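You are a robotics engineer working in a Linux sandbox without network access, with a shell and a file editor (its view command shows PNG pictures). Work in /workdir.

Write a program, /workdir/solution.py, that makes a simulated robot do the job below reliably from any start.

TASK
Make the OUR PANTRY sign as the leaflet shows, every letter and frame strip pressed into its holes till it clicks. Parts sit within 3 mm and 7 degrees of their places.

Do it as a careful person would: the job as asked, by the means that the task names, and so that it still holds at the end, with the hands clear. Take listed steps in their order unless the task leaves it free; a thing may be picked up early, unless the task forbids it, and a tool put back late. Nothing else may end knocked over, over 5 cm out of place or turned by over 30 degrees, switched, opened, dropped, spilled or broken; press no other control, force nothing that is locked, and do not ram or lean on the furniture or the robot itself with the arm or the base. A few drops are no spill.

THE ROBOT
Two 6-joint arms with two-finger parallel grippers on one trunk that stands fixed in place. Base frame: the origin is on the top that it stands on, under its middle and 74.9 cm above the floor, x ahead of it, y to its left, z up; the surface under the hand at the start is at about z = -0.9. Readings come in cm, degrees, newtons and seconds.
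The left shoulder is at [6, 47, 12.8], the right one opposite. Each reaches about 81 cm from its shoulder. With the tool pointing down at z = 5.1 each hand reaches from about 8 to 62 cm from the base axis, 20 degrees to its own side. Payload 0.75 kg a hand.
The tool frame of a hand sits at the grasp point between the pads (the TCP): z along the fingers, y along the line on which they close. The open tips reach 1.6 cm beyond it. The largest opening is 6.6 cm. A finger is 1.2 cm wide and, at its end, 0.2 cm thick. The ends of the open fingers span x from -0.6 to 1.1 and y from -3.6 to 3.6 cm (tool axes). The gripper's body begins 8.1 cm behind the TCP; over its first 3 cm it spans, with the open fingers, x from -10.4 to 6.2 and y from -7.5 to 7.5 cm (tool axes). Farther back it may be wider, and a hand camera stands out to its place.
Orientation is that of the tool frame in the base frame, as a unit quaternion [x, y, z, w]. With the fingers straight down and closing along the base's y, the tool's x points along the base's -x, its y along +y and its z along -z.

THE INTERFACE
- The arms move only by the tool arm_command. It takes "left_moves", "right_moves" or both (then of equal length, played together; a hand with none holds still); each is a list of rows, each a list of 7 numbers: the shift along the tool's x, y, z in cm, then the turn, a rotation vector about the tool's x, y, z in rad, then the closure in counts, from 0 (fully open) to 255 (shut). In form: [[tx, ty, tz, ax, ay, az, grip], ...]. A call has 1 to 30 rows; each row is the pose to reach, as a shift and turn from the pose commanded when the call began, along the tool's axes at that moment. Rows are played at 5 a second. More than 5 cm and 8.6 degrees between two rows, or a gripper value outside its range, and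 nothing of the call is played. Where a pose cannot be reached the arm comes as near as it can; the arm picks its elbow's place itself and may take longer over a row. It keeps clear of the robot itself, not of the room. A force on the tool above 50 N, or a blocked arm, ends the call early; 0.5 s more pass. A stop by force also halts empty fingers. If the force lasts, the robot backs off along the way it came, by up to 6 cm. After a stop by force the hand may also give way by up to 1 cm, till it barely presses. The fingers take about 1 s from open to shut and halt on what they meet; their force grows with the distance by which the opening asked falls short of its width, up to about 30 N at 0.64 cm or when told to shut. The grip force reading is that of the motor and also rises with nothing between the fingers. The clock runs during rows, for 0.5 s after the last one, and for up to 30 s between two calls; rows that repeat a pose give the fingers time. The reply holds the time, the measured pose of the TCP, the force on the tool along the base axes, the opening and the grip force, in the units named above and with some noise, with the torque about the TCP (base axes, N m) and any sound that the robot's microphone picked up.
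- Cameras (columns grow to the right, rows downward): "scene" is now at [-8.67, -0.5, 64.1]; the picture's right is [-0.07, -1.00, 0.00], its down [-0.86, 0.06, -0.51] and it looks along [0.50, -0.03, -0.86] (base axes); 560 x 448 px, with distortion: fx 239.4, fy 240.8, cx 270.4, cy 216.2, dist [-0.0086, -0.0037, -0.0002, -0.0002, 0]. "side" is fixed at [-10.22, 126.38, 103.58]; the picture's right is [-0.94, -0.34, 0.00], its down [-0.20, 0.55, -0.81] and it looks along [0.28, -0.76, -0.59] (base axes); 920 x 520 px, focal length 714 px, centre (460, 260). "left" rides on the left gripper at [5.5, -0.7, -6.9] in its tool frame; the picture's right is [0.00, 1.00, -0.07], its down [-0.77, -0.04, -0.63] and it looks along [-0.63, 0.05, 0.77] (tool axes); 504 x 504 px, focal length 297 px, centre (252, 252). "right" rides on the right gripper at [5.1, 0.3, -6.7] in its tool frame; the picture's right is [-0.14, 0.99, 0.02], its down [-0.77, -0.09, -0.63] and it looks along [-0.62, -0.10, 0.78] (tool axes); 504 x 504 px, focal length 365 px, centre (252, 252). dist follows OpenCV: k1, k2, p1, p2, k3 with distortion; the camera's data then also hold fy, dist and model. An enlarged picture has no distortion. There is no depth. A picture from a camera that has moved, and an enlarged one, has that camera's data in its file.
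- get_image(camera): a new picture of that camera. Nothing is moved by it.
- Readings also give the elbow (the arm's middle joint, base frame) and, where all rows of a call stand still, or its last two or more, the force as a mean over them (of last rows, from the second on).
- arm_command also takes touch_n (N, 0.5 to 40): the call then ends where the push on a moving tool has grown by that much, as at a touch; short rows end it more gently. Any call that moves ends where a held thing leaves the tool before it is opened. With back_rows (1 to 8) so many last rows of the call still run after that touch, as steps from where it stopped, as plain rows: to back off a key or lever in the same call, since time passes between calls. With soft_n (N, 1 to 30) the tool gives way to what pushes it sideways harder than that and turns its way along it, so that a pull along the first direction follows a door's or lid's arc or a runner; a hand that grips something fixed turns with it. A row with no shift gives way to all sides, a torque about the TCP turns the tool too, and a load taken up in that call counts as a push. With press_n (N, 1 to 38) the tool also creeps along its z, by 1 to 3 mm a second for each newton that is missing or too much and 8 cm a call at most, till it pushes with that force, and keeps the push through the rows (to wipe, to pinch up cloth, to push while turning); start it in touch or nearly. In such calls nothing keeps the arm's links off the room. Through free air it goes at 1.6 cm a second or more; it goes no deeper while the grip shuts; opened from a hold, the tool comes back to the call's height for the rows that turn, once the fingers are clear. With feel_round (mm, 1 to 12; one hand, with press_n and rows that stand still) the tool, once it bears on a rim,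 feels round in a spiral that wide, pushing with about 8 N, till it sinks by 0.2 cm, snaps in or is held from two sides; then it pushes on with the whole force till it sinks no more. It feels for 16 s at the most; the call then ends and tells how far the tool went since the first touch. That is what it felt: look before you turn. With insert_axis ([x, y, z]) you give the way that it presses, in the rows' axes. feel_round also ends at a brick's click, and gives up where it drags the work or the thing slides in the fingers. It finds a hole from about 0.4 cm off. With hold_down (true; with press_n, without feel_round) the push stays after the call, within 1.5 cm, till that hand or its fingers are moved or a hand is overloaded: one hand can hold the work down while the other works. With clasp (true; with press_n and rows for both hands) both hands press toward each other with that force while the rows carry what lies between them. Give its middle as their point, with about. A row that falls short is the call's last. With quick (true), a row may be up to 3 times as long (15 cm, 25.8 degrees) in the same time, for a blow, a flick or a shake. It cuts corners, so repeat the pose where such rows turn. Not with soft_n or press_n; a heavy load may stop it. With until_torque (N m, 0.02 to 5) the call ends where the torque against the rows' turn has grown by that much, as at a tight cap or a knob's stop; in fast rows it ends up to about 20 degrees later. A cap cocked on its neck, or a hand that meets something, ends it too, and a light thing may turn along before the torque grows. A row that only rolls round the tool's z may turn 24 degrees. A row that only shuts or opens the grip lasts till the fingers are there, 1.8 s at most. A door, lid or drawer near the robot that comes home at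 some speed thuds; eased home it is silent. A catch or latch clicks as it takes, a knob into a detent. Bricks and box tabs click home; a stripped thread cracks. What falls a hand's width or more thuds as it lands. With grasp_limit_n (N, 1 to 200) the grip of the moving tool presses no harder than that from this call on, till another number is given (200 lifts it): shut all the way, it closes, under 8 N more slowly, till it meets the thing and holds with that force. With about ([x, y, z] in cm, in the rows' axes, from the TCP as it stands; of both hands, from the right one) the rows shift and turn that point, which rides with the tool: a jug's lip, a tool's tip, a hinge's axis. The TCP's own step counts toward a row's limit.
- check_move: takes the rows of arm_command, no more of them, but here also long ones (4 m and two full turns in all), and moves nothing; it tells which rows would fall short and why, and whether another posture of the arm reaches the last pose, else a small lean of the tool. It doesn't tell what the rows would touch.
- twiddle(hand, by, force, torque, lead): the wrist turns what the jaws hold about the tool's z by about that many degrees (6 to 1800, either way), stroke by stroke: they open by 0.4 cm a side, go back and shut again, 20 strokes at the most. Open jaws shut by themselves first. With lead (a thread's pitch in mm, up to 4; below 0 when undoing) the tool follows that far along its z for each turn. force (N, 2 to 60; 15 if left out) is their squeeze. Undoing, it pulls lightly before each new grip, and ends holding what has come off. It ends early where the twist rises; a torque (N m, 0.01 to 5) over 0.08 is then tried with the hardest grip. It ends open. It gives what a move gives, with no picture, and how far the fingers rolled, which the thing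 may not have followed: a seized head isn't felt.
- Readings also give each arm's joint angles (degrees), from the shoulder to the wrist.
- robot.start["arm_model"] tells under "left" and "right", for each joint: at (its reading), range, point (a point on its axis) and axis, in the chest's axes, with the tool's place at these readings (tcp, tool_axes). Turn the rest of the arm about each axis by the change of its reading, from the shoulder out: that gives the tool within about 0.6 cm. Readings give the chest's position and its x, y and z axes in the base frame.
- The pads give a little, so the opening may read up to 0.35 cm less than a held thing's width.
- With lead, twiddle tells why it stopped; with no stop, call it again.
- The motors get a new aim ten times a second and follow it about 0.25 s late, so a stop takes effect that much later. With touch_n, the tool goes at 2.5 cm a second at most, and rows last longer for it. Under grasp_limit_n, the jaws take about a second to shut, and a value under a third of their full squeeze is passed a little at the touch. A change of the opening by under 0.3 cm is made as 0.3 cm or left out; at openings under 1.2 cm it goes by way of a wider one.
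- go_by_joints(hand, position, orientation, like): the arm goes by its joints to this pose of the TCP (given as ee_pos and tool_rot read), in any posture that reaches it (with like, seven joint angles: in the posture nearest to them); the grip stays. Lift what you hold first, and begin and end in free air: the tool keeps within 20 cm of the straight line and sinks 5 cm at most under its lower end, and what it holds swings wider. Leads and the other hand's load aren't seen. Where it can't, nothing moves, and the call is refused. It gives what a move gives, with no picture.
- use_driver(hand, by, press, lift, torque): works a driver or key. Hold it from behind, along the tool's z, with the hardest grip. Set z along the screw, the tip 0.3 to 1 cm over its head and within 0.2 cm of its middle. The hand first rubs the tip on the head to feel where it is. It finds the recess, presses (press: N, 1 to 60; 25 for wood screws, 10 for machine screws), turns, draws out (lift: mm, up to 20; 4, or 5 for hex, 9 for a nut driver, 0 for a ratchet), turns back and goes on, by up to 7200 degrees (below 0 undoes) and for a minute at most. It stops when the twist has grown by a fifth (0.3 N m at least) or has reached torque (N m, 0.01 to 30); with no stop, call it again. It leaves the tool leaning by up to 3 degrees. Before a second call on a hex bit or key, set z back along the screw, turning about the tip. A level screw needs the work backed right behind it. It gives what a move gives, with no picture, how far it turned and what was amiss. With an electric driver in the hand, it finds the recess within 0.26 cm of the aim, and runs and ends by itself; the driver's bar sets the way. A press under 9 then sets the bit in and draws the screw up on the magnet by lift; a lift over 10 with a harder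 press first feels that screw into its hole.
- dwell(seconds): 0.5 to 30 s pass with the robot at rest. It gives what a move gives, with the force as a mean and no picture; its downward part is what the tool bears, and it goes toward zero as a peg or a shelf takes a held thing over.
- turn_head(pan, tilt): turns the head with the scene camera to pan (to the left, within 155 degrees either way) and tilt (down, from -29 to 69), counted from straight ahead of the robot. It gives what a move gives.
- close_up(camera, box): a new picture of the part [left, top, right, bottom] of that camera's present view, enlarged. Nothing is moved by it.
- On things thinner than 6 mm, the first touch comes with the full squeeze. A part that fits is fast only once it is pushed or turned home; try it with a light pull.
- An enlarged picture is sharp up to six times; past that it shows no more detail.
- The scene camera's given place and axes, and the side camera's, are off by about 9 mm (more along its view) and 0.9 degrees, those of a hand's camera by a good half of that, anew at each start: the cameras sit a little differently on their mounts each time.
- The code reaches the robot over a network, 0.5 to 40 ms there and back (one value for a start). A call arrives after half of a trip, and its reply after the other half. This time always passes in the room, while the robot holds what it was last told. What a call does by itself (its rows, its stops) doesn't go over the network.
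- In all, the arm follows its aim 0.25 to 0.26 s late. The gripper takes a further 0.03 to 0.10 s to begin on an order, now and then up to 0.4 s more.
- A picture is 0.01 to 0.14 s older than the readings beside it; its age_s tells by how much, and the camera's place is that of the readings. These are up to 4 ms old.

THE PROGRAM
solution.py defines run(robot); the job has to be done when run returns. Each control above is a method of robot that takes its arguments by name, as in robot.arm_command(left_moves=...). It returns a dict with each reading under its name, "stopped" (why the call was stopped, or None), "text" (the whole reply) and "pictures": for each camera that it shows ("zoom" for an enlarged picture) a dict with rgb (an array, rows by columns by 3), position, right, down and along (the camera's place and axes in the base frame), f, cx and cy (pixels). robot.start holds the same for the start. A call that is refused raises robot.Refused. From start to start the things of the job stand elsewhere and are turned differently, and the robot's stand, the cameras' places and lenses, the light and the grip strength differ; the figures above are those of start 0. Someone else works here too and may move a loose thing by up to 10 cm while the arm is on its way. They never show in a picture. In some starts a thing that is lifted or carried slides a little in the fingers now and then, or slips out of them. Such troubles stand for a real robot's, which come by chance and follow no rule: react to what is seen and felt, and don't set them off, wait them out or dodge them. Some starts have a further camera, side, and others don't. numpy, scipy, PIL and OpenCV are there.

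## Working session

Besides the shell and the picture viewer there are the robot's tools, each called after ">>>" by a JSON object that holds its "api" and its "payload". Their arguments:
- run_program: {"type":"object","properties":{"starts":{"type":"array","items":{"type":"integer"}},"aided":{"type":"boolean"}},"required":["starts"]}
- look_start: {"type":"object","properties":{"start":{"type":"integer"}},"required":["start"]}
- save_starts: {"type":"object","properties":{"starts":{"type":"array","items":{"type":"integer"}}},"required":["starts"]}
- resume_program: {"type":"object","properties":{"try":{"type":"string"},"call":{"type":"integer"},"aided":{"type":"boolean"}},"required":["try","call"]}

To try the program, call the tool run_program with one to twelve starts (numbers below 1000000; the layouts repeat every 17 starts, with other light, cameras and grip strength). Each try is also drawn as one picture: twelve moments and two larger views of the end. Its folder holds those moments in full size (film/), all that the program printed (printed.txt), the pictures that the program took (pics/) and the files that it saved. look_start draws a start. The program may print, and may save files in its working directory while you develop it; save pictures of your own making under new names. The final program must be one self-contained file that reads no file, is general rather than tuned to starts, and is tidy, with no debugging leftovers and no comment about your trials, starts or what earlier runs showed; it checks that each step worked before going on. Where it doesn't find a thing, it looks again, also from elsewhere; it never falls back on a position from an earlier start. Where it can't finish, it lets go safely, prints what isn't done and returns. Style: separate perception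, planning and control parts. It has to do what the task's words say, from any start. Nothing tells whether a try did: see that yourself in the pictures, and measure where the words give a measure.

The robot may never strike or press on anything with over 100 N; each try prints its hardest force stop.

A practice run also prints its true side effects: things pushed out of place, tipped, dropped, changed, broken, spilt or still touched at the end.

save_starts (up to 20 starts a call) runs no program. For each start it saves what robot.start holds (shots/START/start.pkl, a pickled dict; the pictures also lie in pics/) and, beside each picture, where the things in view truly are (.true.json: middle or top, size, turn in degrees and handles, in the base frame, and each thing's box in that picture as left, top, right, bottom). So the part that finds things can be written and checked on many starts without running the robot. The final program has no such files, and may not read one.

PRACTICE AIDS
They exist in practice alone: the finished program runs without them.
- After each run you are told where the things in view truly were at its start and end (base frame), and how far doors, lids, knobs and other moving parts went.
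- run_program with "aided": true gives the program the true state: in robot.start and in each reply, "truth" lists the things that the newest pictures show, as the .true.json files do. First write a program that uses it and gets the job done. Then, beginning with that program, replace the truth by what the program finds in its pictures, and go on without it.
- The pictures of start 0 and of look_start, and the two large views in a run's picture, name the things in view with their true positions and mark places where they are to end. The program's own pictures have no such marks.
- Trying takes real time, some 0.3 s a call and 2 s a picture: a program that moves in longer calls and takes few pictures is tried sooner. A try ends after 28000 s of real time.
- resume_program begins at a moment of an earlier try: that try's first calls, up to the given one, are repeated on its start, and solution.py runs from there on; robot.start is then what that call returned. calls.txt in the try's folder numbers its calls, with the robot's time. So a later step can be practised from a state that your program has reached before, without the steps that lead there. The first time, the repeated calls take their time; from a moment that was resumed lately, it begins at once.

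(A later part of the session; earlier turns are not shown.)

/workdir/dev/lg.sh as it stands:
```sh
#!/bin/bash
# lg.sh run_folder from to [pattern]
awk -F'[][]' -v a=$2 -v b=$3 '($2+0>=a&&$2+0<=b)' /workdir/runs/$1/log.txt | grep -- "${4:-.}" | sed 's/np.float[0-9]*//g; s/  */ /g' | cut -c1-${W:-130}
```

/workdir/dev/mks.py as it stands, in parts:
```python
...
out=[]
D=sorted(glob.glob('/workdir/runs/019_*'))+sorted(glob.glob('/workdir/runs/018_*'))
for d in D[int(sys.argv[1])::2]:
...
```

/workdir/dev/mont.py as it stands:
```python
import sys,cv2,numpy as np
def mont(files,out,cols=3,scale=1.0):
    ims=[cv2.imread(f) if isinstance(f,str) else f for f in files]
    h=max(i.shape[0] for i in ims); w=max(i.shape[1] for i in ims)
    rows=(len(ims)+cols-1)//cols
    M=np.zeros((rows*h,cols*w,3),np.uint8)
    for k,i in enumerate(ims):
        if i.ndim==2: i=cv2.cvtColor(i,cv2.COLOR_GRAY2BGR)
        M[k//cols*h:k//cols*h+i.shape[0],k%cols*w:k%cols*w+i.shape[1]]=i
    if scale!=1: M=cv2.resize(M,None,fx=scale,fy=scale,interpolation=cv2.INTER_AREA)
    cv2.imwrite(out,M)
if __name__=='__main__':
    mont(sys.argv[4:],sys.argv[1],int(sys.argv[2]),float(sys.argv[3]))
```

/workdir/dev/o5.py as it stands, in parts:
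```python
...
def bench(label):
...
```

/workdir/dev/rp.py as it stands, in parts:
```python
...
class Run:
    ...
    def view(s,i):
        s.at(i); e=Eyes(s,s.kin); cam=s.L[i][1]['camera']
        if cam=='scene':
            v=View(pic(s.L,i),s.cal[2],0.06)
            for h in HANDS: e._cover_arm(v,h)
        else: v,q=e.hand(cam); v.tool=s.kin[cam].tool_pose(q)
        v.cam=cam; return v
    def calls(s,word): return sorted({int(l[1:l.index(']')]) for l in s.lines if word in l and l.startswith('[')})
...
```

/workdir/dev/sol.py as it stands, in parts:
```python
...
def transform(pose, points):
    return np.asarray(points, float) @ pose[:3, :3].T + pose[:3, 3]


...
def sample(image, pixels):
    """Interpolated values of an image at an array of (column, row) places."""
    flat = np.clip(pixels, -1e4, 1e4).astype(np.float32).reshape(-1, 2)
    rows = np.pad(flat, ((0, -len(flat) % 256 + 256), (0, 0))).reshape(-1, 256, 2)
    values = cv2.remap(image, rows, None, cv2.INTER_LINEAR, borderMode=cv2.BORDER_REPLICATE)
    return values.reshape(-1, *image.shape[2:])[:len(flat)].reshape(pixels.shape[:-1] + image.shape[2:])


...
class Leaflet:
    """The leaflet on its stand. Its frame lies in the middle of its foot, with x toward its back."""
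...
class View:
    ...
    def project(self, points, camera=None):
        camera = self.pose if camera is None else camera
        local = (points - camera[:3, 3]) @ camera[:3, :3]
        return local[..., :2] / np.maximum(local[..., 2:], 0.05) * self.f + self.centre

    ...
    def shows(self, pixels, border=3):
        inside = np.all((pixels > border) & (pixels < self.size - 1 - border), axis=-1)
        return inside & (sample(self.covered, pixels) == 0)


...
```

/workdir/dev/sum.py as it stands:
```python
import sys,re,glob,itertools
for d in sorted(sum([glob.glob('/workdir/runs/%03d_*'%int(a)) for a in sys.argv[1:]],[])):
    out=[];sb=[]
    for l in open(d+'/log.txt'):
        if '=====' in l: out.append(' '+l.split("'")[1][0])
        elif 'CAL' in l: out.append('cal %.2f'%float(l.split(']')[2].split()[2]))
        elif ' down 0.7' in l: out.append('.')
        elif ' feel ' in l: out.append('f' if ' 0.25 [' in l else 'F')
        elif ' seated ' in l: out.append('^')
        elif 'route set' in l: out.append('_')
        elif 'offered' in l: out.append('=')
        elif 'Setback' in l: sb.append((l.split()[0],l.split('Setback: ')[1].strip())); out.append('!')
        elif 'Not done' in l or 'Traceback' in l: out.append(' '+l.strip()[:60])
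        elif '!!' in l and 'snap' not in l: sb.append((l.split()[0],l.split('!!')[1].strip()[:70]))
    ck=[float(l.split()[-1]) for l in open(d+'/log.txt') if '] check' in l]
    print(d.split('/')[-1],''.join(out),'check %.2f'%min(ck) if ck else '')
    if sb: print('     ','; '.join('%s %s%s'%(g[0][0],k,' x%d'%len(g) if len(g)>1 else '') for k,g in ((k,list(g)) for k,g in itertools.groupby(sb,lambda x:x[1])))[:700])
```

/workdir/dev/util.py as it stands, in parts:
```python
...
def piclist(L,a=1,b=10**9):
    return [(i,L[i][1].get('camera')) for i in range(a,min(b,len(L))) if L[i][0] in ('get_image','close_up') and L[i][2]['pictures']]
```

>>> {"api": "run_program", "payload": {"starts": [100,101,102,103,104,105,106,107,108,109,110,111]}}

```text
start 100: the program ran to its end; ended at 718 s after 458 calls; force stops 0; side effects: none; picture: runs/020_start100/film.png
truly, at the start (base frame, cm): sign board middle [32.7, 7.6, -0.2], turned -5.0 degrees; o-shaped letter middle [40.8, 35.8, 0.9], turned 98.0 degrees; u-shaped letter middle [31.7, 40.6, 0.9], turned -82.0 degrees; r-shaped letter middle [49.1, 36.9, 0.9], turned -82.0 degrees; p-shaped letter middle [39.9, 41.8, 0.9], turned -82.0 degrees; a-shaped letter middle [33.4, 28.7, 0.9], turned -82.0 degrees; n-shaped letter middle [48.2, 43.0, 0.9], turned 98.0 degrees; t-shaped letter middle [41.7, 29.9, 0.9], turned -82.0 degrees; r-shaped letter middle [32.5, 34.6, 0.9], turned -82.0 degrees; y-shaped letter middle [49.9, 31.1, 0.9], turned -82.0 degrees; long frame strip middle [28.6, -22.4, 1.1], turned 164.0 degrees; long frame strip middle [26.2, -31.1, 1.1], turned 164.0 degrees; short frame strip middle [27.4, -26.7, 1.1], turned 74.0 degrees; short frame strip middle [29.0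, -12.8, -0.1], turned -92.0 degrees; letter board middle [40.8, 35.8, -0.2], turned -82.0 degrees; frame board middle [26.8, -28.9, -0.2], turned -106.0 degrees
truly, at the end (base frame, cm): sign board middle [32.7, 7.6, -0.2], turned -5.0 degrees; o-shaped letter middle [27.9, 12.0, 0.8], turned 174.0 degrees; u-shaped letter middle [33.0, 11.5, 0.8], turned -5.0 degrees; r-shaped letter middle [39.8, 3.0, 0.8], turned -5.0 degrees; p-shaped letter middle [19.8, 4.9, 0.8], turned -5.0 degrees; a-shaped letter middle [24.8, 4.4, 0.8], turned -5.0 degrees; n-shaped letter middle [29.8, 4.0, 0.8], turned 175.0 degrees; t-shaped letter middle [34.8, 3.5, 0.8], turned -5.0 degrees; r-shaped letter middle [38.2, 11.0, 0.8], turned -5.0 degrees; y-shaped letter middle [44.8, 2.6, 0.8], turned -5.0 degrees; long frame strip middle [31.8, -2.2, 1.0], turned 175.0 degrees; long frame strip middle [33.6, 17.4, 1.0], turned 175.0 degrees; short frame strip middle [15.6, 9.2, 1.0], turned -5.0 degrees; short frame strip middle [49.7, 6.1, 1.0], turned 175.0 degrees; striped tea towel middle [9.2, -71.0, 1.5], its own corners [[19.8, -78.6, 0.7], [9.6, -65.4, -0.2], [13.5, -65.2, 0.8], [0.3, -81.6, -0.2]], 29% lying open; letter board middle [40.7, 35.9, -0.2], turned -82.0 degrees

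start 101: the program ran to its end; ended at 1093 s after 608 calls; force stops 0; side effects: none; picture: runs/020_start101/film.png
truly, at the start (base frame, cm): sign board middle [36.3, -8.0, 0.0], turned 2.0 degrees; o-shaped letter middle [37.4, 26.6, 1.1], turned 99.0 degrees; u-shaped letter middle [28.1, 31.2, 1.1], turned -81.0 degrees; r-shaped letter middle [45.6, 28.0, 1.1], turned -81.0 degrees; p-shaped letter middle [36.4, 32.6, 1.1], turned -81.0 degrees; a-shaped letter middle [30.1, 19.3, 1.1], turned -81.0 degrees; n-shaped letter middle [44.7, 34.0, 1.1], turned 99.0 degrees; t-shaped letter middle [38.4, 20.7, 1.1], turned -81.0 degrees; r-shaped letter middle [29.1, 25.2, 1.1], turned -81.0 degrees; y-shaped letter middle [43.7, 15.1, 0.3], turned -91.0 degrees; long frame strip middle [41.7, -27.8, 1.3], turned -178.0 degrees; long frame strip middle [42.0, -36.8, 1.3], turned -178.0 degrees; short frame strip middle [41.8, -32.3, 1.3], turned 92.0 degrees; short frame strip middle [42.1, -41.4, 1.3], turned 92.0 degrees; letter board middle [37.4, 26.6, 0.0], turned -81.0 degrees; frame board middle [41.9, -34.6, 0.0], turned -88.0 degrees
truly, at the end (base frame, cm): sign board middle [36.3, -8.0, 0.0], turned 2.0 degrees; o-shaped letter middle [31.0, -4.3, 1.0], turned -178.0 degrees; u-shaped letter middle [36.2, -4.1, 1.0], turned 2.0 degrees; r-shaped letter middle [41.3, -3.9, 1.0], turned 3.0 degrees; p-shaped letter middle [23.9, -12.5, 1.0], turned 2.0 degrees; a-shaped letter middle [28.9, -12.3, 1.0], turned 1.0 degrees; n-shaped letter middle [33.9, -12.0, 1.0], turned 3.0 degrees; t-shaped letter middle [39.0, -11.8, 1.0], turned 3.0 degrees; r-shaped letter middle [44.1, -11.6, 1.0], turned 2.0 degrees; y-shaped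 letter middle [49.1, -11.4, 1.0], turned 2.0 degrees; long frame strip middle [36.7, -17.9, 1.2], turned -178.0 degrees; long frame strip middle [35.9, 1.9, 1.2], turned -178.0 degrees; short frame strip middle [53.5, -7.3, 1.2], turned 2.0 degrees; short frame strip middle [19.1, -8.7, 1.2], turned -177.0 degrees; striped tea towel middle [16.8, -82.3, 1.7], its own corners [[28.1, -88.9, 0.9], [16.7, -76.8, 0.0], [20.6, -76.2, 1.0], [8.9, -93.7, 0.0]], 29% lying open; frame board middle [41.9, -34.6, 0.0], turned -88.0 degrees

start 102: the program ran to its end; ended at 740 s after 474 calls; force stops 0; side effects: none; picture: runs/020_start102/film.png
truly, at the start (base frame, cm): sign board middle [36.4, -2.7, -0.3], turned 178.0 degrees; o-shaped letter middle [38.0, 27.7, 0.7], turned 95.0 degrees; u-shaped letter middle [30.1, 32.4, 0.7], turned -85.0 degrees; r-shaped letter middle [45.4, 28.3, 0.7], turned -85.0 degrees; p-shaped letter middle [37.5, 33.1, 0.7], turned -84.0 degrees; a-shaped letter middle [31.0, 21.7, 0.7], turned -85.0 degrees; n-shaped letter middle [45.0, 33.7, 0.7], turned 95.0 degrees; t-shaped letter middle [38.0, 20.2, 0.7], turned -4.0 degrees; r-shaped letter middle [30.6, 27.1, 0.7], turned -85.0 degrees; y-shaped letter middle [45.9, 23.0, 0.7], turned -85.0 degrees; long frame strip middle [34.8, -28.8, 0.9], turned 179.0 degrees; long frame strip middle [34.7, -36.8, 0.9], turned 179.0 degrees; short frame strip middle [34.7, -32.8, 0.9], turned 89.0 degrees; short frame strip middle [34.6, -40.9, 0.9], turned -90.0 degrees; letter board middle [38.0, 27.7, -0.2], turned -85.0 degrees; frame board middle [34.7, -34.8, -0.2], turned -91.0 degrees
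truly, at the end (base frame, cm): sign board middle [36.5, -2.7, -0.3], turned 179.0 degrees; o-shaped letter middle [40.9, -6.3, 0.7], turned -1.0 degrees; u-shaped letter middle [36.4, -6.2, 0.7], turned 179.0 degrees; r-shaped letter middle [29.8, 1.0, 0.7], turned 179.0 degrees; p-shaped letter middle [47.8, 0.5, 0.7], turned 178.0 degrees; a-shaped letter middle [43.3, 0.6, 0.7], turned 179.0 degrees; n-shaped letter middle [38.8, 0.7, 0.7], turned 178.0 degrees; t-shaped letter middle [34.3, 0.9, 0.7], turned 179.0 degrees; r-shaped letter middle [31.8, -6.0, 0.7], turned 178.0 degrees; y-shaped letter middle [25.3, 1.1, 0.7], turned 179.0 degrees; long frame strip middle [36.7, 6.1, 0.9], turned 179.0 degrees; long frame strip middle [36.2, -11.5, 0.9], turned 178.0 degrees; short frame strip middle [21.2, -2.3, 0.9], turned 179.0 degrees; short frame strip middle [51.7, -3.1, 0.9], turned -1.0 degrees; striped tea towel middle [12.4, -81.7, 1.6], its own corners [[23.2, -88.9, 0.7], [12.5, -76.1, -0.2], [16.4, -75.8, 0.8], [3.8, -92.6, -0.2]], 29% lying open; frame board middle [34.7, -34.8, -0.2], turned -91.0 degrees

start 103: the program ran to its end; ended at 739 s after 495 calls; force stops 0; side effects: none; picture: runs/020_start103/film.png
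truly, at the start (base frame, cm): sign board middle [32.2, -2.3, -0.1], turned 2.0 degrees; o-shaped letter middle [31.8, 26.4, 1.0], turned 91.0 degrees; u-shaped letter middle [23.3, 32.2, 1.0], turned -89.0 degrees; r-shaped letter middle [40.2, 26.9, 1.0], turned 91.0 degrees; p-shaped letter middle [31.7, 32.4, 1.0], turned -89.0 degrees; a-shaped letter middle [23.6, 20.2, 1.0], turned -89.0 degrees; n-shaped letter middle [40.0, 32.5, 1.0], turned 91.0 degrees; t-shaped letter middle [31.9, 20.4, 1.0], turned -89.0 degrees; r-shaped letter middle [23.5, 26.6, 1.0], turned 91.0 degrees; y-shaped letter middle [40.3, 20.5, 1.0], turned -89.0 degrees; long frame strip middle [36.7, -28.4, 1.2], turned -177.0 degrees; long frame strip middle [37.2, -37.3, 1.2], turned -177.0 degrees; short frame strip middle [36.9, -32.9, 1.2], turned 93.0 degrees; short frame strip middle [37.4, -41.8, 1.2], turned 93.0 degrees; letter board middle [31.8, 26.4, 0.0], turned -89.0 degrees; frame board middle [37.0, -35.1, 0.0], turned -87.0 degrees
truly, at the end (base frame, cm): sign board middle [32.3, -2.2, -0.1], turned 1.0 degrees; o-shaped letter middle [27.1, 1.5, 0.9], turned -179.0 degrees; u-shaped letter middle [32.2, 1.7, 0.9], turned 1.0 degrees; r-shaped letter middle [37.3, 1.8, 0.9], turned 1.0 degrees; p-shaped letter middle [19.8, -6.4, 0.9], turned 1.0 degrees; a-shaped letter middle [24.8, -6.3, 0.9], turned 1.0 degrees; n-shaped letter middle [29.8, -6.2, 0.9], turned 1.0 degrees; t-shaped letter middle [34.9, -6.1, 0.9], turned 1.0 degrees; r-shaped letter middle [39.9, -6.0, 0.9], turned 1.0 degrees; y-shaped letter middle [44.9, -5.9, 0.9], turned 1.0 degrees; long frame strip middle [32.1, 7.6, 1.1], turned -179.0 degrees; long frame strip middle [32.5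, -12.1, 1.1], turned -179.0 degrees; short frame strip middle [49.4, -1.9, 1.1], turned 1.0 degrees; short frame strip middle [15.2, -2.6, 1.1], turned -179.0 degrees; frame board middle [37.0, -35.1, 0.0], turned -87.0 degrees; striped tea towel middle [16.6, -86.0, 1.7], its own corners [[28.1, -92.3, 0.8], [16.3, -80.5, -0.1], [20.2, -79.8, 0.9], [9.1, -97.7, -0.1]], 29% lying open

start 104: the program ran to its end; ended at 815 s after 542 calls; force stops 0; side effects: none; picture: runs/020_start104/film.png
truly, at the start (base frame, cm): sign board middle [35.2, -6.9, 0.5], turned -82.0 degrees; o-shaped letter middle [33.1, 26.2, 1.5], turned 100.0 degrees; u-shaped letter middle [24.8, 30.2, 1.5], turned -80.0 degrees; r-shaped letter middle [40.5, 27.6, 1.5], turned -80.0 degrees; p-shaped letter middle [32.1, 31.6, 1.5], turned -80.0 degrees; a-shaped letter middle [26.7, 19.6, 1.5], turned -80.0 degrees; n-shaped letter middle [39.5, 32.9, 1.5], turned 101.0 degrees; t-shaped letter middle [34.1, 21.0, 1.5], turned -80.0 degrees; r-shaped letter middle [25.7, 24.9, 1.5], turned -80.0 degrees; y-shaped letter middle [41.5, 22.3, 1.5], turned -80.0 degrees; long frame strip middle [38.4, -29.5, 1.7], turned -174.0 degrees; long frame strip middle [39.2, -37.6, 1.7], turned -174.0 degrees; short frame strip middle [38.8, -33.5, 1.7], turned 96.0 degrees; short frame strip middle [39.6, -41.6, 1.7], turned 96.0 degrees; letter board middle [33.1, 26.2, 0.6], turned -80.0 degrees; pantry sign leaflet middle [59.8, 5.3, 13.2], turned -82.0 degrees
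truly, at the end (base frame, cm): sign board middle [35.1, -6.8, 0.5], turned -82.0 degrees; o-shaped letter middle [37.9, -1.8, 1.4], turned 98.0 degrees; u-shaped letter middle [38.6, -6.3, 1.4], turned -81.0 degrees; r-shaped letter middle [32.6, -14.0, 1.4], turned -82.0 degrees; p-shaped letter middle [30.0, 3.9, 1.4], turned -82.0 degrees; a-shaped letter middle [30.7, -0.6, 1.4], turned -82.0 degrees; n-shaped letter middle [31.3, -5.1, 1.4], turned 98.0 degrees; t-shaped letter middle [31.9, -9.5, 1.4], turned -82.0 degrees; r-shaped letter middle [39.2, -10.9, 1.4], turned -82.0 degrees; y-shaped letter middle [33.2, -18.5, 1.4], turned -82.0 degrees; long frame strip middle [26.3, -8.1, 1.6], turned -82.0 degrees; long frame strip middle [43.8, -5.6, 1.6], turned -82.0 degrees; short frame strip middle [32.9, 8.4, 1.6], turned 98.0 degrees; short frame strip middle [37.2, -22.0, 1.6], turned 98.0 degrees; striped tea towel middle [23.3, -85.1, 2.3], its own corners [[35.1, -90.8, 1.5], [22.7, -79.6, 0.6], [26.5, -78.7, 1.6], [16.4, -97.1, 0.6]], 29% lying open; frame board middle [39.0, -35.6, 0.6], turned -84.0 degrees

start 105: the program ran to its end; ended at 865 s after 593 calls; force stops 0; side effects: none; picture: runs/020_start105/film.png
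truly, at the start (base frame, cm): sign board middle [30.7, -0.6, 0.1], turned 173.0 degrees; o-shaped letter middle [35.7, 29.3, 1.1], turned -92.0 degrees; u-shaped letter middle [28.4, 35.0, 1.1], turned -92.0 degrees; r-shaped letter middle [43.1, 28.9, 1.1], turned -92.0 degrees; p-shaped letter middle [35.8, 34.7, 1.1], turned -93.0 degrees; a-shaped letter middle [27.9, 24.2, 1.1], turned -92.0 degrees; n-shaped letter middle [43.3, 34.4, 1.1], turned 88.0 degrees; t-shaped letter middle [35.4, 23.9, 1.1], turned -92.0 degrees; r-shaped letter middle [28.2, 29.6, 1.1], turned -92.0 degrees; y-shaped letter middle [42.9, 23.6, 1.1], turned -92.0 degrees; long frame strip middle [21.4, -20.9, 1.3], turned 179.0 degrees; long frame strip middle [21.2, -28.9, 1.3], turned 179.0 degrees; short frame strip middle [21.3, -24.9, 1.3], turned 89.0 degrees; short frame strip middle [21.1, -33.0, 1.3], turned 89.0 degrees; letter board middle [35.6, 29.3, 0.2], turned -92.0 degrees; pantry sign leaflet middle [59.0, -5.5, 12.8], turned -99.0 degrees
truly, at the end (base frame, cm): sign board middle [31.1, -0.8, 0.1], turned 173.0 degrees; o-shaped letter middle [35.2, -4.9, 1.1], turned 173.0 degrees; u-shaped letter middle [30.7, -4.3, 1.1], turned 173.0 degrees; r-shaped letter middle [24.8, 3.5, 1.1], turned 173.0 degrees; p-shaped letter middle [42.7, 1.3, 1.1], turned 173.0 degrees; a-shaped letter middle [38.2, 1.8, 1.1], turned 174.0 degrees; n-shaped letter middle [33.8, 2.4, 1.1], turned 173.0 degrees; t-shaped letter middle [29.3, 2.9, 1.1], turned 173.0 degrees; r-shaped letter middle [26.1, -3.7, 1.1], turned 173.0 degrees; y-shaped letter middle [20.4, 4.0, 1.1], turned 173.0 degrees; long frame strip middle [32.2, 7.9, 1.2], turned 173.0 degrees; long frame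 strip middle [30.0, -9.6, 1.2], turned 173.0 degrees; short frame strip middle [46.3, -2.7, 1.2], turned 173.0 degrees; short frame strip middle [15.9, 1.1, 1.2], turned 173.0 degrees; striped tea towel middle [-0.4, -74.6, 2.0], its own corners [[9.7, -82.9, 1.1], [0.3, -69.1, 0.2], [4.2, -69.1, 1.2], [-10.0, -84.6, 0.2]], 29% lying open; letter board middle [35.6, 29.4, 0.2], turned -92.0 degrees

start 106: the program ran to its end; ended at 786 s after 514 calls; force stops 0; side effects: none; picture: runs/020_start106/film.png
truly, at the start (base frame, cm): sign board middle [28.2, -5.1, 0.3], turned -94.0 degrees; o-shaped letter middle [40.2, 24.4, 1.4], turned -104.0 degrees; u-shaped letter middle [33.6, 32.2, 1.4], turned -104.0 degrees; r-shaped letter middle [48.2, 22.4, 1.4], turned -104.0 degrees; p-shaped letter middle [41.6, 30.2, 1.4], turned -104.0 degrees; a-shaped letter middle [30.8, 20.6, 1.4], turned -104.0 degrees; n-shaped letter middle [49.7, 28.3, 1.4], turned 76.0 degrees; t-shaped letter middle [38.8, 18.6, 1.4], turned -104.0 degrees; r-shaped letter middle [32.2, 26.4, 1.4], turned -104.0 degrees; y-shaped letter middle [46.9, 16.7, 1.4], turned -104.0 degrees; long frame strip middle [36.3, -27.7, 1.7], turned -172.0 degrees; long frame strip middle [37.5, -36.5, 1.7], turned -172.0 degrees; short frame strip middle [36.9, -32.1, 1.7], turned 98.0 degrees; short frame strip middle [38.1, -41.0, 1.7], turned 98.0 degrees; letter board middle [40.2, 24.4, 0.4], turned -104.0 degrees; frame board middle [37.2, -34.3, 0.4], turned -82.0 degrees
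truly, at the end (base frame, cm): sign board middle [28.2, -5.0, 0.3], turned -94.0 degrees; o-shaped letter middle [32.4, -0.2, 1.4], turned -94.0 degrees; u-shaped letter middle [32.0, -5.3, 1.4], turned -94.0 degrees; r-shaped letter middle [23.7, -12.2, 1.4], turned -94.0 degrees; p-shaped letter middle [25.2, 7.7, 1.4], turned -94.0 degrees; a-shaped letter middle [24.9, 2.7, 1.4], turned -94.0 degrees; n-shaped letter middle [24.5, -2.3, 1.4], turned 86.0 degrees; t-shaped letter middle [24.1, -7.2, 1.4], turned -94.0 degrees; r-shaped letter middle [31.6, -10.4, 1.4], turned -95.0 degrees; y-shaped letter middle [23.4, -17.2, 1.4], turned -94.0 degrees; long frame strip middle [37.9, -5.8, 1.6], turned -94.0 degrees; long frame strip middle [18.4, -4.3, 1.6], turned -94.0 degrees; short frame strip middle [29.4, 11.9, 1.6], turned 86.0 degrees; short frame strip middle [26.9, -22.0, 1.6], turned 86.0 degrees; frame board middle [37.2, -34.3, 0.4], turned -82.0 degrees; striped tea towel middle [6.5, -80.1, 2.1], its own corners [[16.9, -88.0, 1.3], [7.1, -74.5, 0.3], [11.0, -74.5, 1.4], [-2.7, -90.4, 0.3]], 29% lying open

start 107: the program ran to its end; ended at 757 s after 492 calls; force stops 0; side effects: none; picture: runs/020_start107/film.png
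truly, at the start (base frame, cm): sign board middle [30.2, -0.5, 0.2], turned 90.0 degrees; o-shaped letter middle [33.9, 32.9, 1.3], turned 93.0 degrees; u-shaped letter middle [25.3, 38.4, 1.3], turned -87.0 degrees; r-shaped letter middle [42.1, 33.4, 1.3], turned -87.0 degrees; p-shaped letter middle [33.5, 38.9, 1.3], turned -87.0 degrees; a-shaped letter middle [25.9, 26.5, 1.3], turned -87.0 degrees; n-shaped letter middle [41.7, 39.4, 1.3], turned 93.0 degrees; t-shaped letter middle [34.2, 27.0, 1.3], turned -87.0 degrees; r-shaped letter middle [25.6, 32.4, 1.3], turned -87.0 degrees; y-shaped letter middle [42.4, 27.5, 1.3], turned -87.0 degrees; long frame strip middle [33.9, -22.8, 1.5], turned 177.0 degrees; long frame strip middle [33.4, -31.7, 1.5], turned 177.0 degrees; short frame strip middle [33.7, -27.3, 1.5], turned 87.0 degrees; short frame strip middle [33.2, -36.1, 1.5], turned 87.0 degrees; letter board middle [33.8, 32.9, 0.3], turned -87.0 degrees; frame board middle [33.6, -29.5, 0.3], turned -93.0 degrees
truly, at the end (base frame, cm): sign board middle [30.2, -0.5, 0.2], turned 90.0 degrees; o-shaped letter middle [26.4, -5.6, 1.2], turned 90.0 degrees; u-shaped letter middle [26.4, -0.5, 1.2], turned 90.0 degrees; r-shaped letter middle [26.4, 4.6, 1.2], turned 91.0 degrees; p-shaped letter middle [34.1, -12.9, 1.2], turned 90.0 degrees; a-shaped letter middle [34.1, -8.0, 1.2], turned 90.0 degrees; n-shaped letter middle [34.1, -3.0, 1.2], turned 90.0 degrees; t-shaped letter middle [34.1, 2.0, 1.2], turned 90.0 degrees; r-shaped letter middle [34.1, 7.0, 1.2], turned 90.0 degrees; y-shaped letter middle [34.1, 11.9, 1.2], turned 90.0 degrees; long frame strip middle [20.5, -0.5, 1.4], turned -90.0 degrees; long frame strip middle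 [40.0, -0.5, 1.4], turned -90.0 degrees; short frame strip middle [30.2, 16.4, 1.4], turned 90.0 degrees; short frame strip middle [30.2, -17.4, 1.4], turned 90.0 degrees; letter board middle [33.8, 33.0, 0.3], turned -87.0 degrees; frame board middle [33.6, -29.5, 0.3], turned -93.0 degrees

start 108: the program ran to its end; ended at 971 s after 582 calls; force stops 0; side effects: none; picture: runs/020_start108/film.png
truly, at the start (base frame, cm): sign board middle [37.3, -2.9, 0.0], turned -84.0 degrees; o-shaped letter middle [34.0, 24.7, 1.0], turned 100.0 degrees; u-shaped letter middle [25.7, 28.5, 1.0], turned -79.0 degrees; r-shaped letter middle [41.3, 26.1, 1.0], turned -79.0 degrees; p-shaped letter middle [33.0, 30.0, 1.0], turned -79.0 degrees; a-shaped letter middle [27.8, 18.1, 1.0], turned -79.0 degrees; n-shaped letter middle [40.2, 31.4, 1.0], turned 101.0 degrees; t-shaped letter middle [35.1, 19.6, 1.0], turned -79.0 degrees; r-shaped letter middle [26.8, 23.3, 1.0], turned -79.0 degrees; y-shaped letter middle [42.3, 21.0, 1.0], turned -79.0 degrees; long frame strip middle [29.1, -27.1, 1.1], turned -176.0 degrees; long frame strip middle [34.6, -39.0, 1.2], turned 168.0 degrees; short frame strip middle [35.4, -35.1, 1.2], turned 78.0 degrees; short frame strip middle [33.7, -42.9, 1.2], turned 78.0 degrees; letter board middle [34.0, 24.8, 0.0], turned -79.0 degrees; pantry sign leaflet middle [59.9, 1.2, 12.6], turned -91.0 degrees
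truly, at the end (base frame, cm): sign board middle [37.2, -2.8, 0.0], turned -84.0 degrees; o-shaped letter middle [40.2, 2.0, 0.9], turned 95.0 degrees; u-shaped letter middle [40.7, -2.5, 0.9], turned -85.0 degrees; r-shaped letter middle [34.4, -9.8, 0.9], turned -84.0 degrees; p-shaped letter middle [32.7, 7.9, 0.9], turned -85.0 degrees; a-shaped letter middle [33.1, 3.5, 0.9], turned -84.0 degrees; n-shaped letter middle [33.6, -1.0, 0.9], turned 95.0 degrees; t-shaped letter middle [34.0, -5.4, 0.9], turned -84.0 degrees; r-shaped letter middle [41.1, -7.0, 0.9], turned -84.0 degrees; y-shaped letter middle [34.9, -14.2, 0.9], turned -84.0 degrees; long frame strip middle [28.5, -3.7, 1.1], turned -85.0 degrees; long frame strip middle [45.9, -2.0, 1.1], turned 96.0 degrees; short frame strip middle [35.8, 12.3, 1.1], turned 96.0 degrees; short frame strip middle [38.7, -17.9, 1.1], turned 96.0 degrees; frame board middle [35.0, -37.1, 0.0], turned -102.0 degrees; striped tea towel middle [11.1, -84.2, 1.8], its own corners [[22.1, -91.2, 1.0], [11.1, -78.6, 0.1], [15.0, -78.2, 1.1], [2.8, -95.3, 0.1]], 29% lying open

start 109: the program ran to its end; ended at 818 s after 502 calls; force stops 0; side effects: none; picture: runs/020_start109/film.png
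truly, at the start (base frame, cm): sign board middle [31.3, -15.9, 0.5], turned -177.0 degrees; o-shaped letter middle [35.1, 20.0, 1.6], turned 98.0 degrees; u-shaped letter middle [26.5, 24.6, 1.6], turned -82.0 degrees; r-shaped letter middle [43.0, 21.0, 1.6], turned -83.0 degrees; p-shaped letter middle [34.3, 25.6, 1.6], turned -83.0 degrees; a-shaped letter middle [28.0, 13.3, 1.6], turned -83.0 degrees; n-shaped letter middle [42.2, 26.6, 1.6], turned 98.0 degrees; t-shaped letter middle [35.9, 14.4, 1.6], turned -82.0 degrees; r-shaped letter middle [27.2, 18.9, 1.6], turned -83.0 degrees; y-shaped letter middle [43.7, 15.4, 1.6], turned -82.0 degrees; long frame strip middle [37.1, -35.2, 1.8], turned -169.0 degrees; long frame strip middle [38.7, -43.6, 1.8], turned -169.0 degrees; short frame strip middle [37.9, -39.4, 1.8], turned 101.0 degrees; short frame strip middle [39.5, -47.8, 1.8], turned 101.0 degrees; letter board middle [35.1, 20.0, 0.6], turned -82.0 degrees; pantry sign leaflet middle [61.2, -6.5, 13.1], turned -91.0 degrees
truly, at the end (base frame, cm): sign board middle [31.3, -15.9, 0.5], turned -177.0 degrees; o-shaped letter middle [36.4, -19.3, 1.5], turned 3.0 degrees; u-shaped letter middle [31.5, -19.6, 1.5], turned -177.0 degrees; r-shaped letter middle [26.6, -19.8, 1.5], turned -177.0 degrees; p-shaped letter middle [43.1, -11.6, 1.5], turned -178.0 degrees; a-shaped letter middle [38.3, -11.8, 1.5], turned -177.0 degrees; n-shaped letter middle [33.5, -12.0, 1.5], turned 2.0 degrees; t-shaped letter middle [28.8, -12.3, 1.5], turned -177.0 degrees; r-shaped letter middle [24.0, -12.4, 1.5], turned -178.0 degrees; y-shaped letter middle [19.2, -12.7, 1.5], turned -177.0 degrees; long frame strip middle [31.8, -25.2, 1.7], turned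 -177.0 degrees; long frame strip middle [30.9, -6.5, 1.7], turned -177.0 degrees; short frame strip middle [47.6, -15.1, 1.7], turned -177.0 degrees; short frame strip middle [15.1, -16.6, 1.7], turned -177.0 degrees; frame board middle [38.3, -41.5, 0.6], turned -79.0 degrees; striped tea towel middle [10.4, -87.9, 2.3], its own corners [[21.4, -95.0, 1.5], [10.5, -82.4, 0.5], [14.4, -82.0, 1.6], [2.0, -99.0, 0.6]], 29% lying open

start 110: the program ran to its end; ended at 663 s after 436 calls; force stops 0; side effects: none; picture: runs/020_start110/film.png
truly, at the start (base frame, cm): sign board middle [27.0, 0.8, 0.0], turned -85.0 degrees; o-shaped letter middle [32.2, 30.2, 1.0], turned 92.0 degrees; u-shaped letter middle [24.2, 35.5, 1.0], turned -88.0 degrees; r-shaped letter middle [39.9, 30.4, 1.0], turned -88.0 degrees; p-shaped letter middle [31.9, 35.8, 1.0], turned -89.0 degrees; a-shaped letter middle [24.6, 24.4, 1.0], turned -88.0 degrees; n-shaped letter middle [39.7, 36.0, 1.0], turned 92.0 degrees; t-shaped letter middle [32.3, 24.7, 1.0], turned -88.0 degrees; r-shaped letter middle [24.4, 29.9, 1.0], turned -88.0 degrees; y-shaped letter middle [40.0, 24.9, 1.0], turned -88.0 degrees; long frame strip middle [33.5, -25.9, 1.2], turned -162.0 degrees; long frame strip middle [36.1, -33.8, 1.2], turned -162.0 degrees; short frame strip middle [34.6, -19.1, 0.1], turned 94.0 degrees; short frame strip middle [37.4, -37.8, 1.2], turned 108.0 degrees; pantry sign leaflet middle [59.6, 9.0, 12.6], turned -83.0 degrees; letter board middle [32.1, 30.2, 0.0], turned -88.0 degrees
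truly, at the end (base frame, cm): sign board middle [26.9, 0.9, 0.0], turned -85.0 degrees; o-shaped letter middle [30.1, 5.9, 0.9], turned 95.0 degrees; u-shaped letter middle [30.5, 1.2, 0.9], turned -85.0 degrees; r-shaped letter middle [23.9, -6.4, 0.9], turned -85.0 degrees; p-shaped letter middle [22.3, 12.2, 0.9], turned -85.0 degrees; a-shaped letter middle [22.7, 7.5, 0.9], turned -84.0 degrees; n-shaped letter middle [23.1, 2.9, 0.9], turned 95.0 degrees; t-shaped letter middle [23.5, -1.8, 0.9], turned -85.0 degrees; r-shaped letter middle [30.9, -3.6, 0.9], turned -85.0 degrees; y-shaped letter middle [24.4, -11.0, 0.9], turned -85.0 degrees; long frame strip middle [17.8, 0.1, 1.1], turned -85.0 degrees; long frame strip middle [36.0, 1.7, 1.1], turned -85.0 degrees; short frame strip middle [25.5, 16.7, 1.1], turned -85.0 degrees; short frame strip middle [28.4, -14.9, 1.1], turned 95.0 degrees; striped tea towel middle [12.1, -78.5, 1.8], its own corners [[23.3, -85.2, 0.9], [12.0, -73.0, 0.0], [15.9, -72.5, 1.0], [4.1, -89.8, 0.0]], 29% lying open; frame board middle [35.4, -31.8, 0.0], turned -72.0 degrees

start 111: the program ran to its end; ended at 696 s after 443 calls; force stops 0; side effects: none; picture: runs/020_start111/film.png
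truly, at the start (base frame, cm): sign board middle [27.6, -2.0, -0.2], turned 172.0 degrees; o-shaped letter middle [32.7, 26.9, 0.8], turned 82.0 degrees; u-shaped letter middle [26.1, 33.2, 0.8], turned -98.0 degrees; r-shaped letter middle [40.0, 25.7, 0.8], turned -98.0 degrees; p-shaped letter middle [33.4, 32.2, 0.8], turned -99.0 degrees; a-shaped letter middle [24.5, 22.6, 0.8], turned -98.0 degrees; n-shaped letter middle [40.8, 31.0, 0.8], turned 82.0 degrees; t-shaped letter middle [31.9, 21.6, 0.8], turned -98.0 degrees; r-shaped letter middle [25.3, 27.9, 0.8], turned -98.0 degrees; y-shaped letter middle [39.3, 20.5, 0.8], turned -98.0 degrees; long frame strip middle [39.5, -32.4, 1.0], turned 180.0 degrees; long frame strip middle [39.5, -40.5, 1.0], turned 180.0 degrees; short frame strip middle [39.5, -36.5, 1.0], turned 90.0 degrees; short frame strip middle [41.8, -22.4, 0.0], turned -93.0 degrees; letter board middle [32.7, 26.9, -0.1], turned -98.0 degrees; pantry sign leaflet middle [62.7, 1.5, 12.5], turned -91.0 degrees
truly, at the end (base frame, cm): sign board middle [27.6, -2.0, -0.2], turned 171.0 degrees; o-shaped letter middle [31.6, -6.2, 0.8], turned -9.0 degrees; u-shaped letter middle [27.1, -5.5, 0.8], turned 172.0 degrees; r-shaped letter middle [21.4, 2.4, 0.8], turned 171.0 degrees; p-shaped letter middle [39.2, -0.3, 0.8], turned 172.0 degrees; a-shaped letter middle [34.8, 0.4, 0.8], turned 171.0 degrees; n-shaped letter middle [30.3, 1.1, 0.8], turned 172.0 degrees; t-shaped letter middle [25.9, 1.7, 0.8], turned 171.0 degrees; r-shaped letter middle [22.5, -4.8, 0.8], turned 171.0 degrees; y-shaped letter middle [17.0, 3.1, 0.8], turned 172.0 degrees; long frame strip middle [26.3, -10.7, 0.9], turned 171.0 degrees; long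 frame strip middle [28.9, 6.6, 0.9], turned 171.0 degrees; short frame strip middle [42.7, -4.3, 0.9], turned 171.0 degrees; short frame strip middle [12.5, 0.2, 0.9], turned -9.0 degrees; frame board middle [39.5, -38.5, -0.1], turned -90.0 degrees; letter board middle [32.7, 26.9, -0.1], turned -98.0 degrees
```

```bash
cd /workdir; python3 dev/sum.py 20; for d in runs/020_*; do echo $d $(grep -c "snap" $d/log.txt) $(tail -n 1 $d/log.txt | cut -c1-60); done
```

```text
020_start100 cal 0.43 U.f R. O. A. N. P. R. T. Y. l. l. s.f s. check 0.84
020_start101 cal 0.38 U. R. O. A! A! A. N. P. R_. T_. Y__. l. l. s. s.ffff^ check 0.82
      [154] a pose is out of reach of the left hand x2
020_start102 cal 0.41 U. R. O_. A. N. P. R. T. Y. l. l. s. s. check 0.51
020_start103 cal 0.45 U.ff R.f O. A. N. P. R.ffffFFFF. T.ff Y_. l. l. s. s.ff check 0.55
020_start104 cal 0.40 U. R.^ O. A.^ N.f P. R.^ T. Y_. l. l. s. s. check 0.80
020_start105 cal 0.51 U.f^ R.^ O.^ A.^ N.^ P.^ R.f^ T.^ Y. l. l.ffffFFF^ s.^ s. check 0.50
020_start106 cal 0.38 U. R.^ O.f A. N. P. R.f^ T. Y.ff l. l.^ s.^ s.^ check 0.81
020_start107 cal 0.31 U. R.^ O. A.f^ N. P.ff R. T. Y. l. l. s. s.^ check 0.87
020_start108 cal 0.37 U.ff R. O. A.^ N. P. R! R.^ T. Y. l.^ l.^ s.ff^ s.^ check 0.52
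      [230] ['stopped in row 7 (left hand): the held thing left the tool; the comm; [230] the left arm stopped: stopped in row 7 (left hand): the held thing left the tool; the commanded pose is now the measured one
020_start109 cal 0.42 U. R_. O_. A. N. P_. R. T. Y. l. l. s. s. check 0.50
020_start110 cal 0.42 U. R. O. A. N. P. R. T. Y. l. l. s. s. check 0.85
020_start111 cal 0.38 U.ff R. O. A. N. P. R. T. Y. l. l. s. s.ff check 0.82
runs/020_start100 13 [458] The sign is complete.
runs/020_start101 13 [608] The sign is complete.
runs/020_start102 13 [474] The sign is complete.
runs/020_start103 13 [495] The sign is complete.
runs/020_start104 13 [542] The sign is complete.
runs/020_start105 13 [593] The sign is complete.
runs/020_start106 13 [514] The sign is complete.
runs/020_start107 13 [492] The sign is complete.
runs/020_start108 13 [582] The sign is complete.
runs/020_start109 13 [502] The sign is complete.
runs/020_start110 13 [436] The sign is complete.
runs/020_start111 13 [443] The sign is complete.
```

View /workdir/runs/020_start101/film.png

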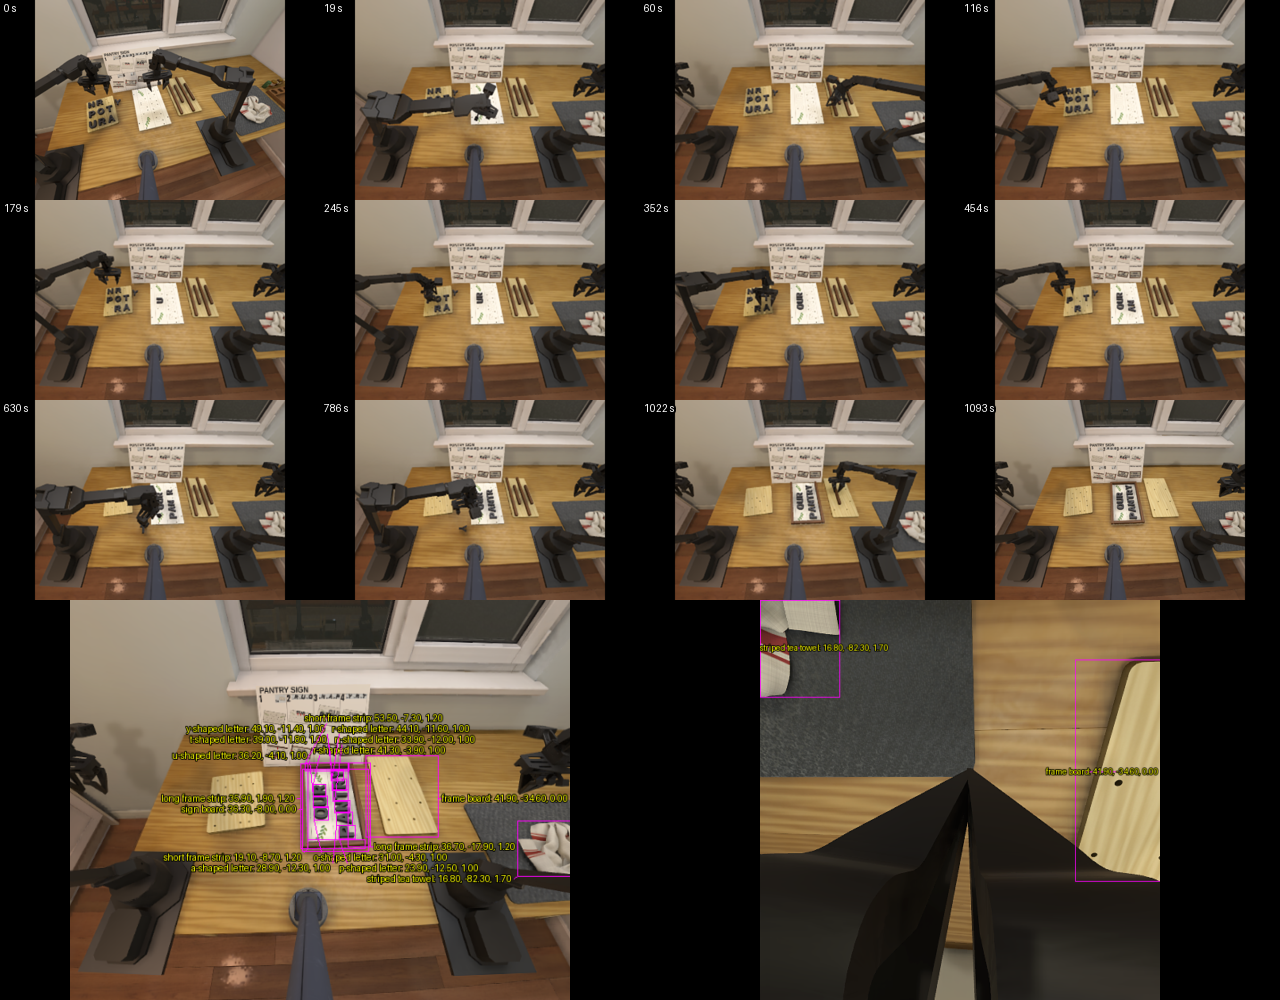

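```bash
cd /workdir/dev; W=170 ./lg.sh 020_start101 138 200 | grep -v 'home\|down\|press' | head -30; echo; W=170 ./lg.sh 020_start108 218 260 | grep -v 'home\|down\|press' | head; cat > lf.py <<'E'
from rp import *
ims=[]
for d in sorted(glob.glob('/workdir/runs/020_*')+glob.glob('/workdir/runs/018_*')):
    n=d.split('/')[-1].replace('start','').lstrip('0'); R=Run(n); i=R.calls('] leaflet')[-1]; v=R.view(i); L=R.bench.leaflet
    _,ac,up=Leaflet.SLOPE.T; us=np.linspace(21,-21,380); vs=np.linspace(28,1,230)
    P=transform(L.pose,us[None,:,None]*ac+vs[:,None,None]*up)
    j=[j for j,c in piclist(R.L,1,i+1) if c=='scene'][0]; o=R.view(j)
    a=sample(v.rgb,v.project(P)); m=~v.shows(v.project(P)); a[m]=sample(o.rgb,o.project(P))[m]
    ims.append(np.uint8(np.clip(a*200/np.percentile(a,80,axis=(0,1)),0,255))[:,:,::-1])
cv2.imwrite('a.jpg',np.vstack([np.hstack(ims[k:k+4]) for k in range(0,24,4)]))
E
python3 lf.py
```

```text
[139] ===== ('A', -7.01, -3.67, 0) 273.5
[139] route insert left 1.4 4.181101643194888 [ 0.15 -0.48 -0.87]
[142] hover 0.87 [-0.01 -0.05 0.01 -0.01 0.03 0.25] False
[150] grasp [ 0.05 -0.02 -0.04] [ 0.03 0.02 -0.04] 0.6 -0.10110164319488835 [ 1.28 -0.76 1.05]
[154] sign 1.0 [-0.01 0. 0. 0. -0. 0. ] 1.0 [ 0. 0. -0.01 0. 0.02 0.02]
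[154] load 0.85 [ 0.06 -0.3 -0.56 -14.21 -3.24 0.63]
[154] Setback: a pose is out of reach of the left hand
[155] ===== ('A', -7.01, -3.67, 0) 297.3
[155] Setback: a pose is out of reach of the left hand
[156] ===== ('A', -7.01, -3.67, 0) 298.5
[158] load 0.72 [ 0. -0. -0.02 -0.06 0.01 0.07]
[168] sign 0.963302752293578 [-0.01 0. 0. -0. -0. 0. ]
[170] stock P[36.3 32.6]0.90 Y[43.1 14.9]0.86 N[44.7 34.1]0.88 R[29. 25.3]0.90 T[38.3 20.8]0.95 A[30. 19.3]0.96 s[ 41.7 -32.3]1.00 s[ 42.1 -41.5]1.00 l[ 41.8 -36.9]1.00 l
[170] route insert left 1.8 4.181101643194888 [-0.15 -0.48 -0.87]
[172] hover 0.87 [-0.02 -0.03 0.02 0.01 0.01 0.13] True
[181] sides A 0.87 [30.02 19.28 1.56] [-0. -0. 1.] 4 [30.03 19.3 1.48]
[181] route insert left 1.8 4.181101643194888 [-0.15 -0.48 -0.87]
[183] hover 0.87 [-0.03 -0.03 0. 0. -0.01 0.04] False
[189] grasp [0.09 0.07 0.02] [0.07 0.05 0.02] 0.6 -0.1311016431948886 [-0.38 0.66 1.61]
[193] sign 0.95 [ 0.01 -0. -0. -0. -0. -0. ] 0.96 [ 0.01 -0. -0. -0.04 -0.02 0.03]
[193] load 0.93 [ 0.04 -0. -0.02 0.31 0.21 0.31]

[220] ===== ('R', 7.075, -3.675, 0) 331.9
[220] route insert left 1.7 4.247053445698054 [ 0.5 -0. -0.87]
[222] hover 0.77 [-0.41 -0.02 0.01 0.01 0.01 0.86] False
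[229] grasp [0.06 0.06 0.08] [ 0.08 -0.04 0.05] 0.6 -0.05705344569805337 [-0.86 0.46 3.49]
[230] !! ['stopped in row 7 (left hand): the held thing left the tool; the commanded pose is now the measured one'] stopped in row 7 (left hand): the held thing left the 
[230] Setback: the left arm stopped: stopped in row 7 (left hand): the held thing left the tool; the commanded pose is now the measured one
[232] ===== ('R', 7.075, -3.675, 0) 349.9
[235] sign 0.9471153846153846 [ 0.02 -0.01 -0. -0. 0. -0. ]
[246] sides R 0.82 [40.63 26.44 1.98] [-0.27 -0.22 0.94] 4 [41.56 27. 1.15]
[246] stock R[40.6 26.4]0.82 l[ 24. -32.3]0.63 Y[41.8 21. ]0.95 T[34.5 19.6]0.95 s[ 34.9 -35.1]1.00 s[ 33.2 -42.9]1.00 l[ 33.9 -38.8]0.99
```

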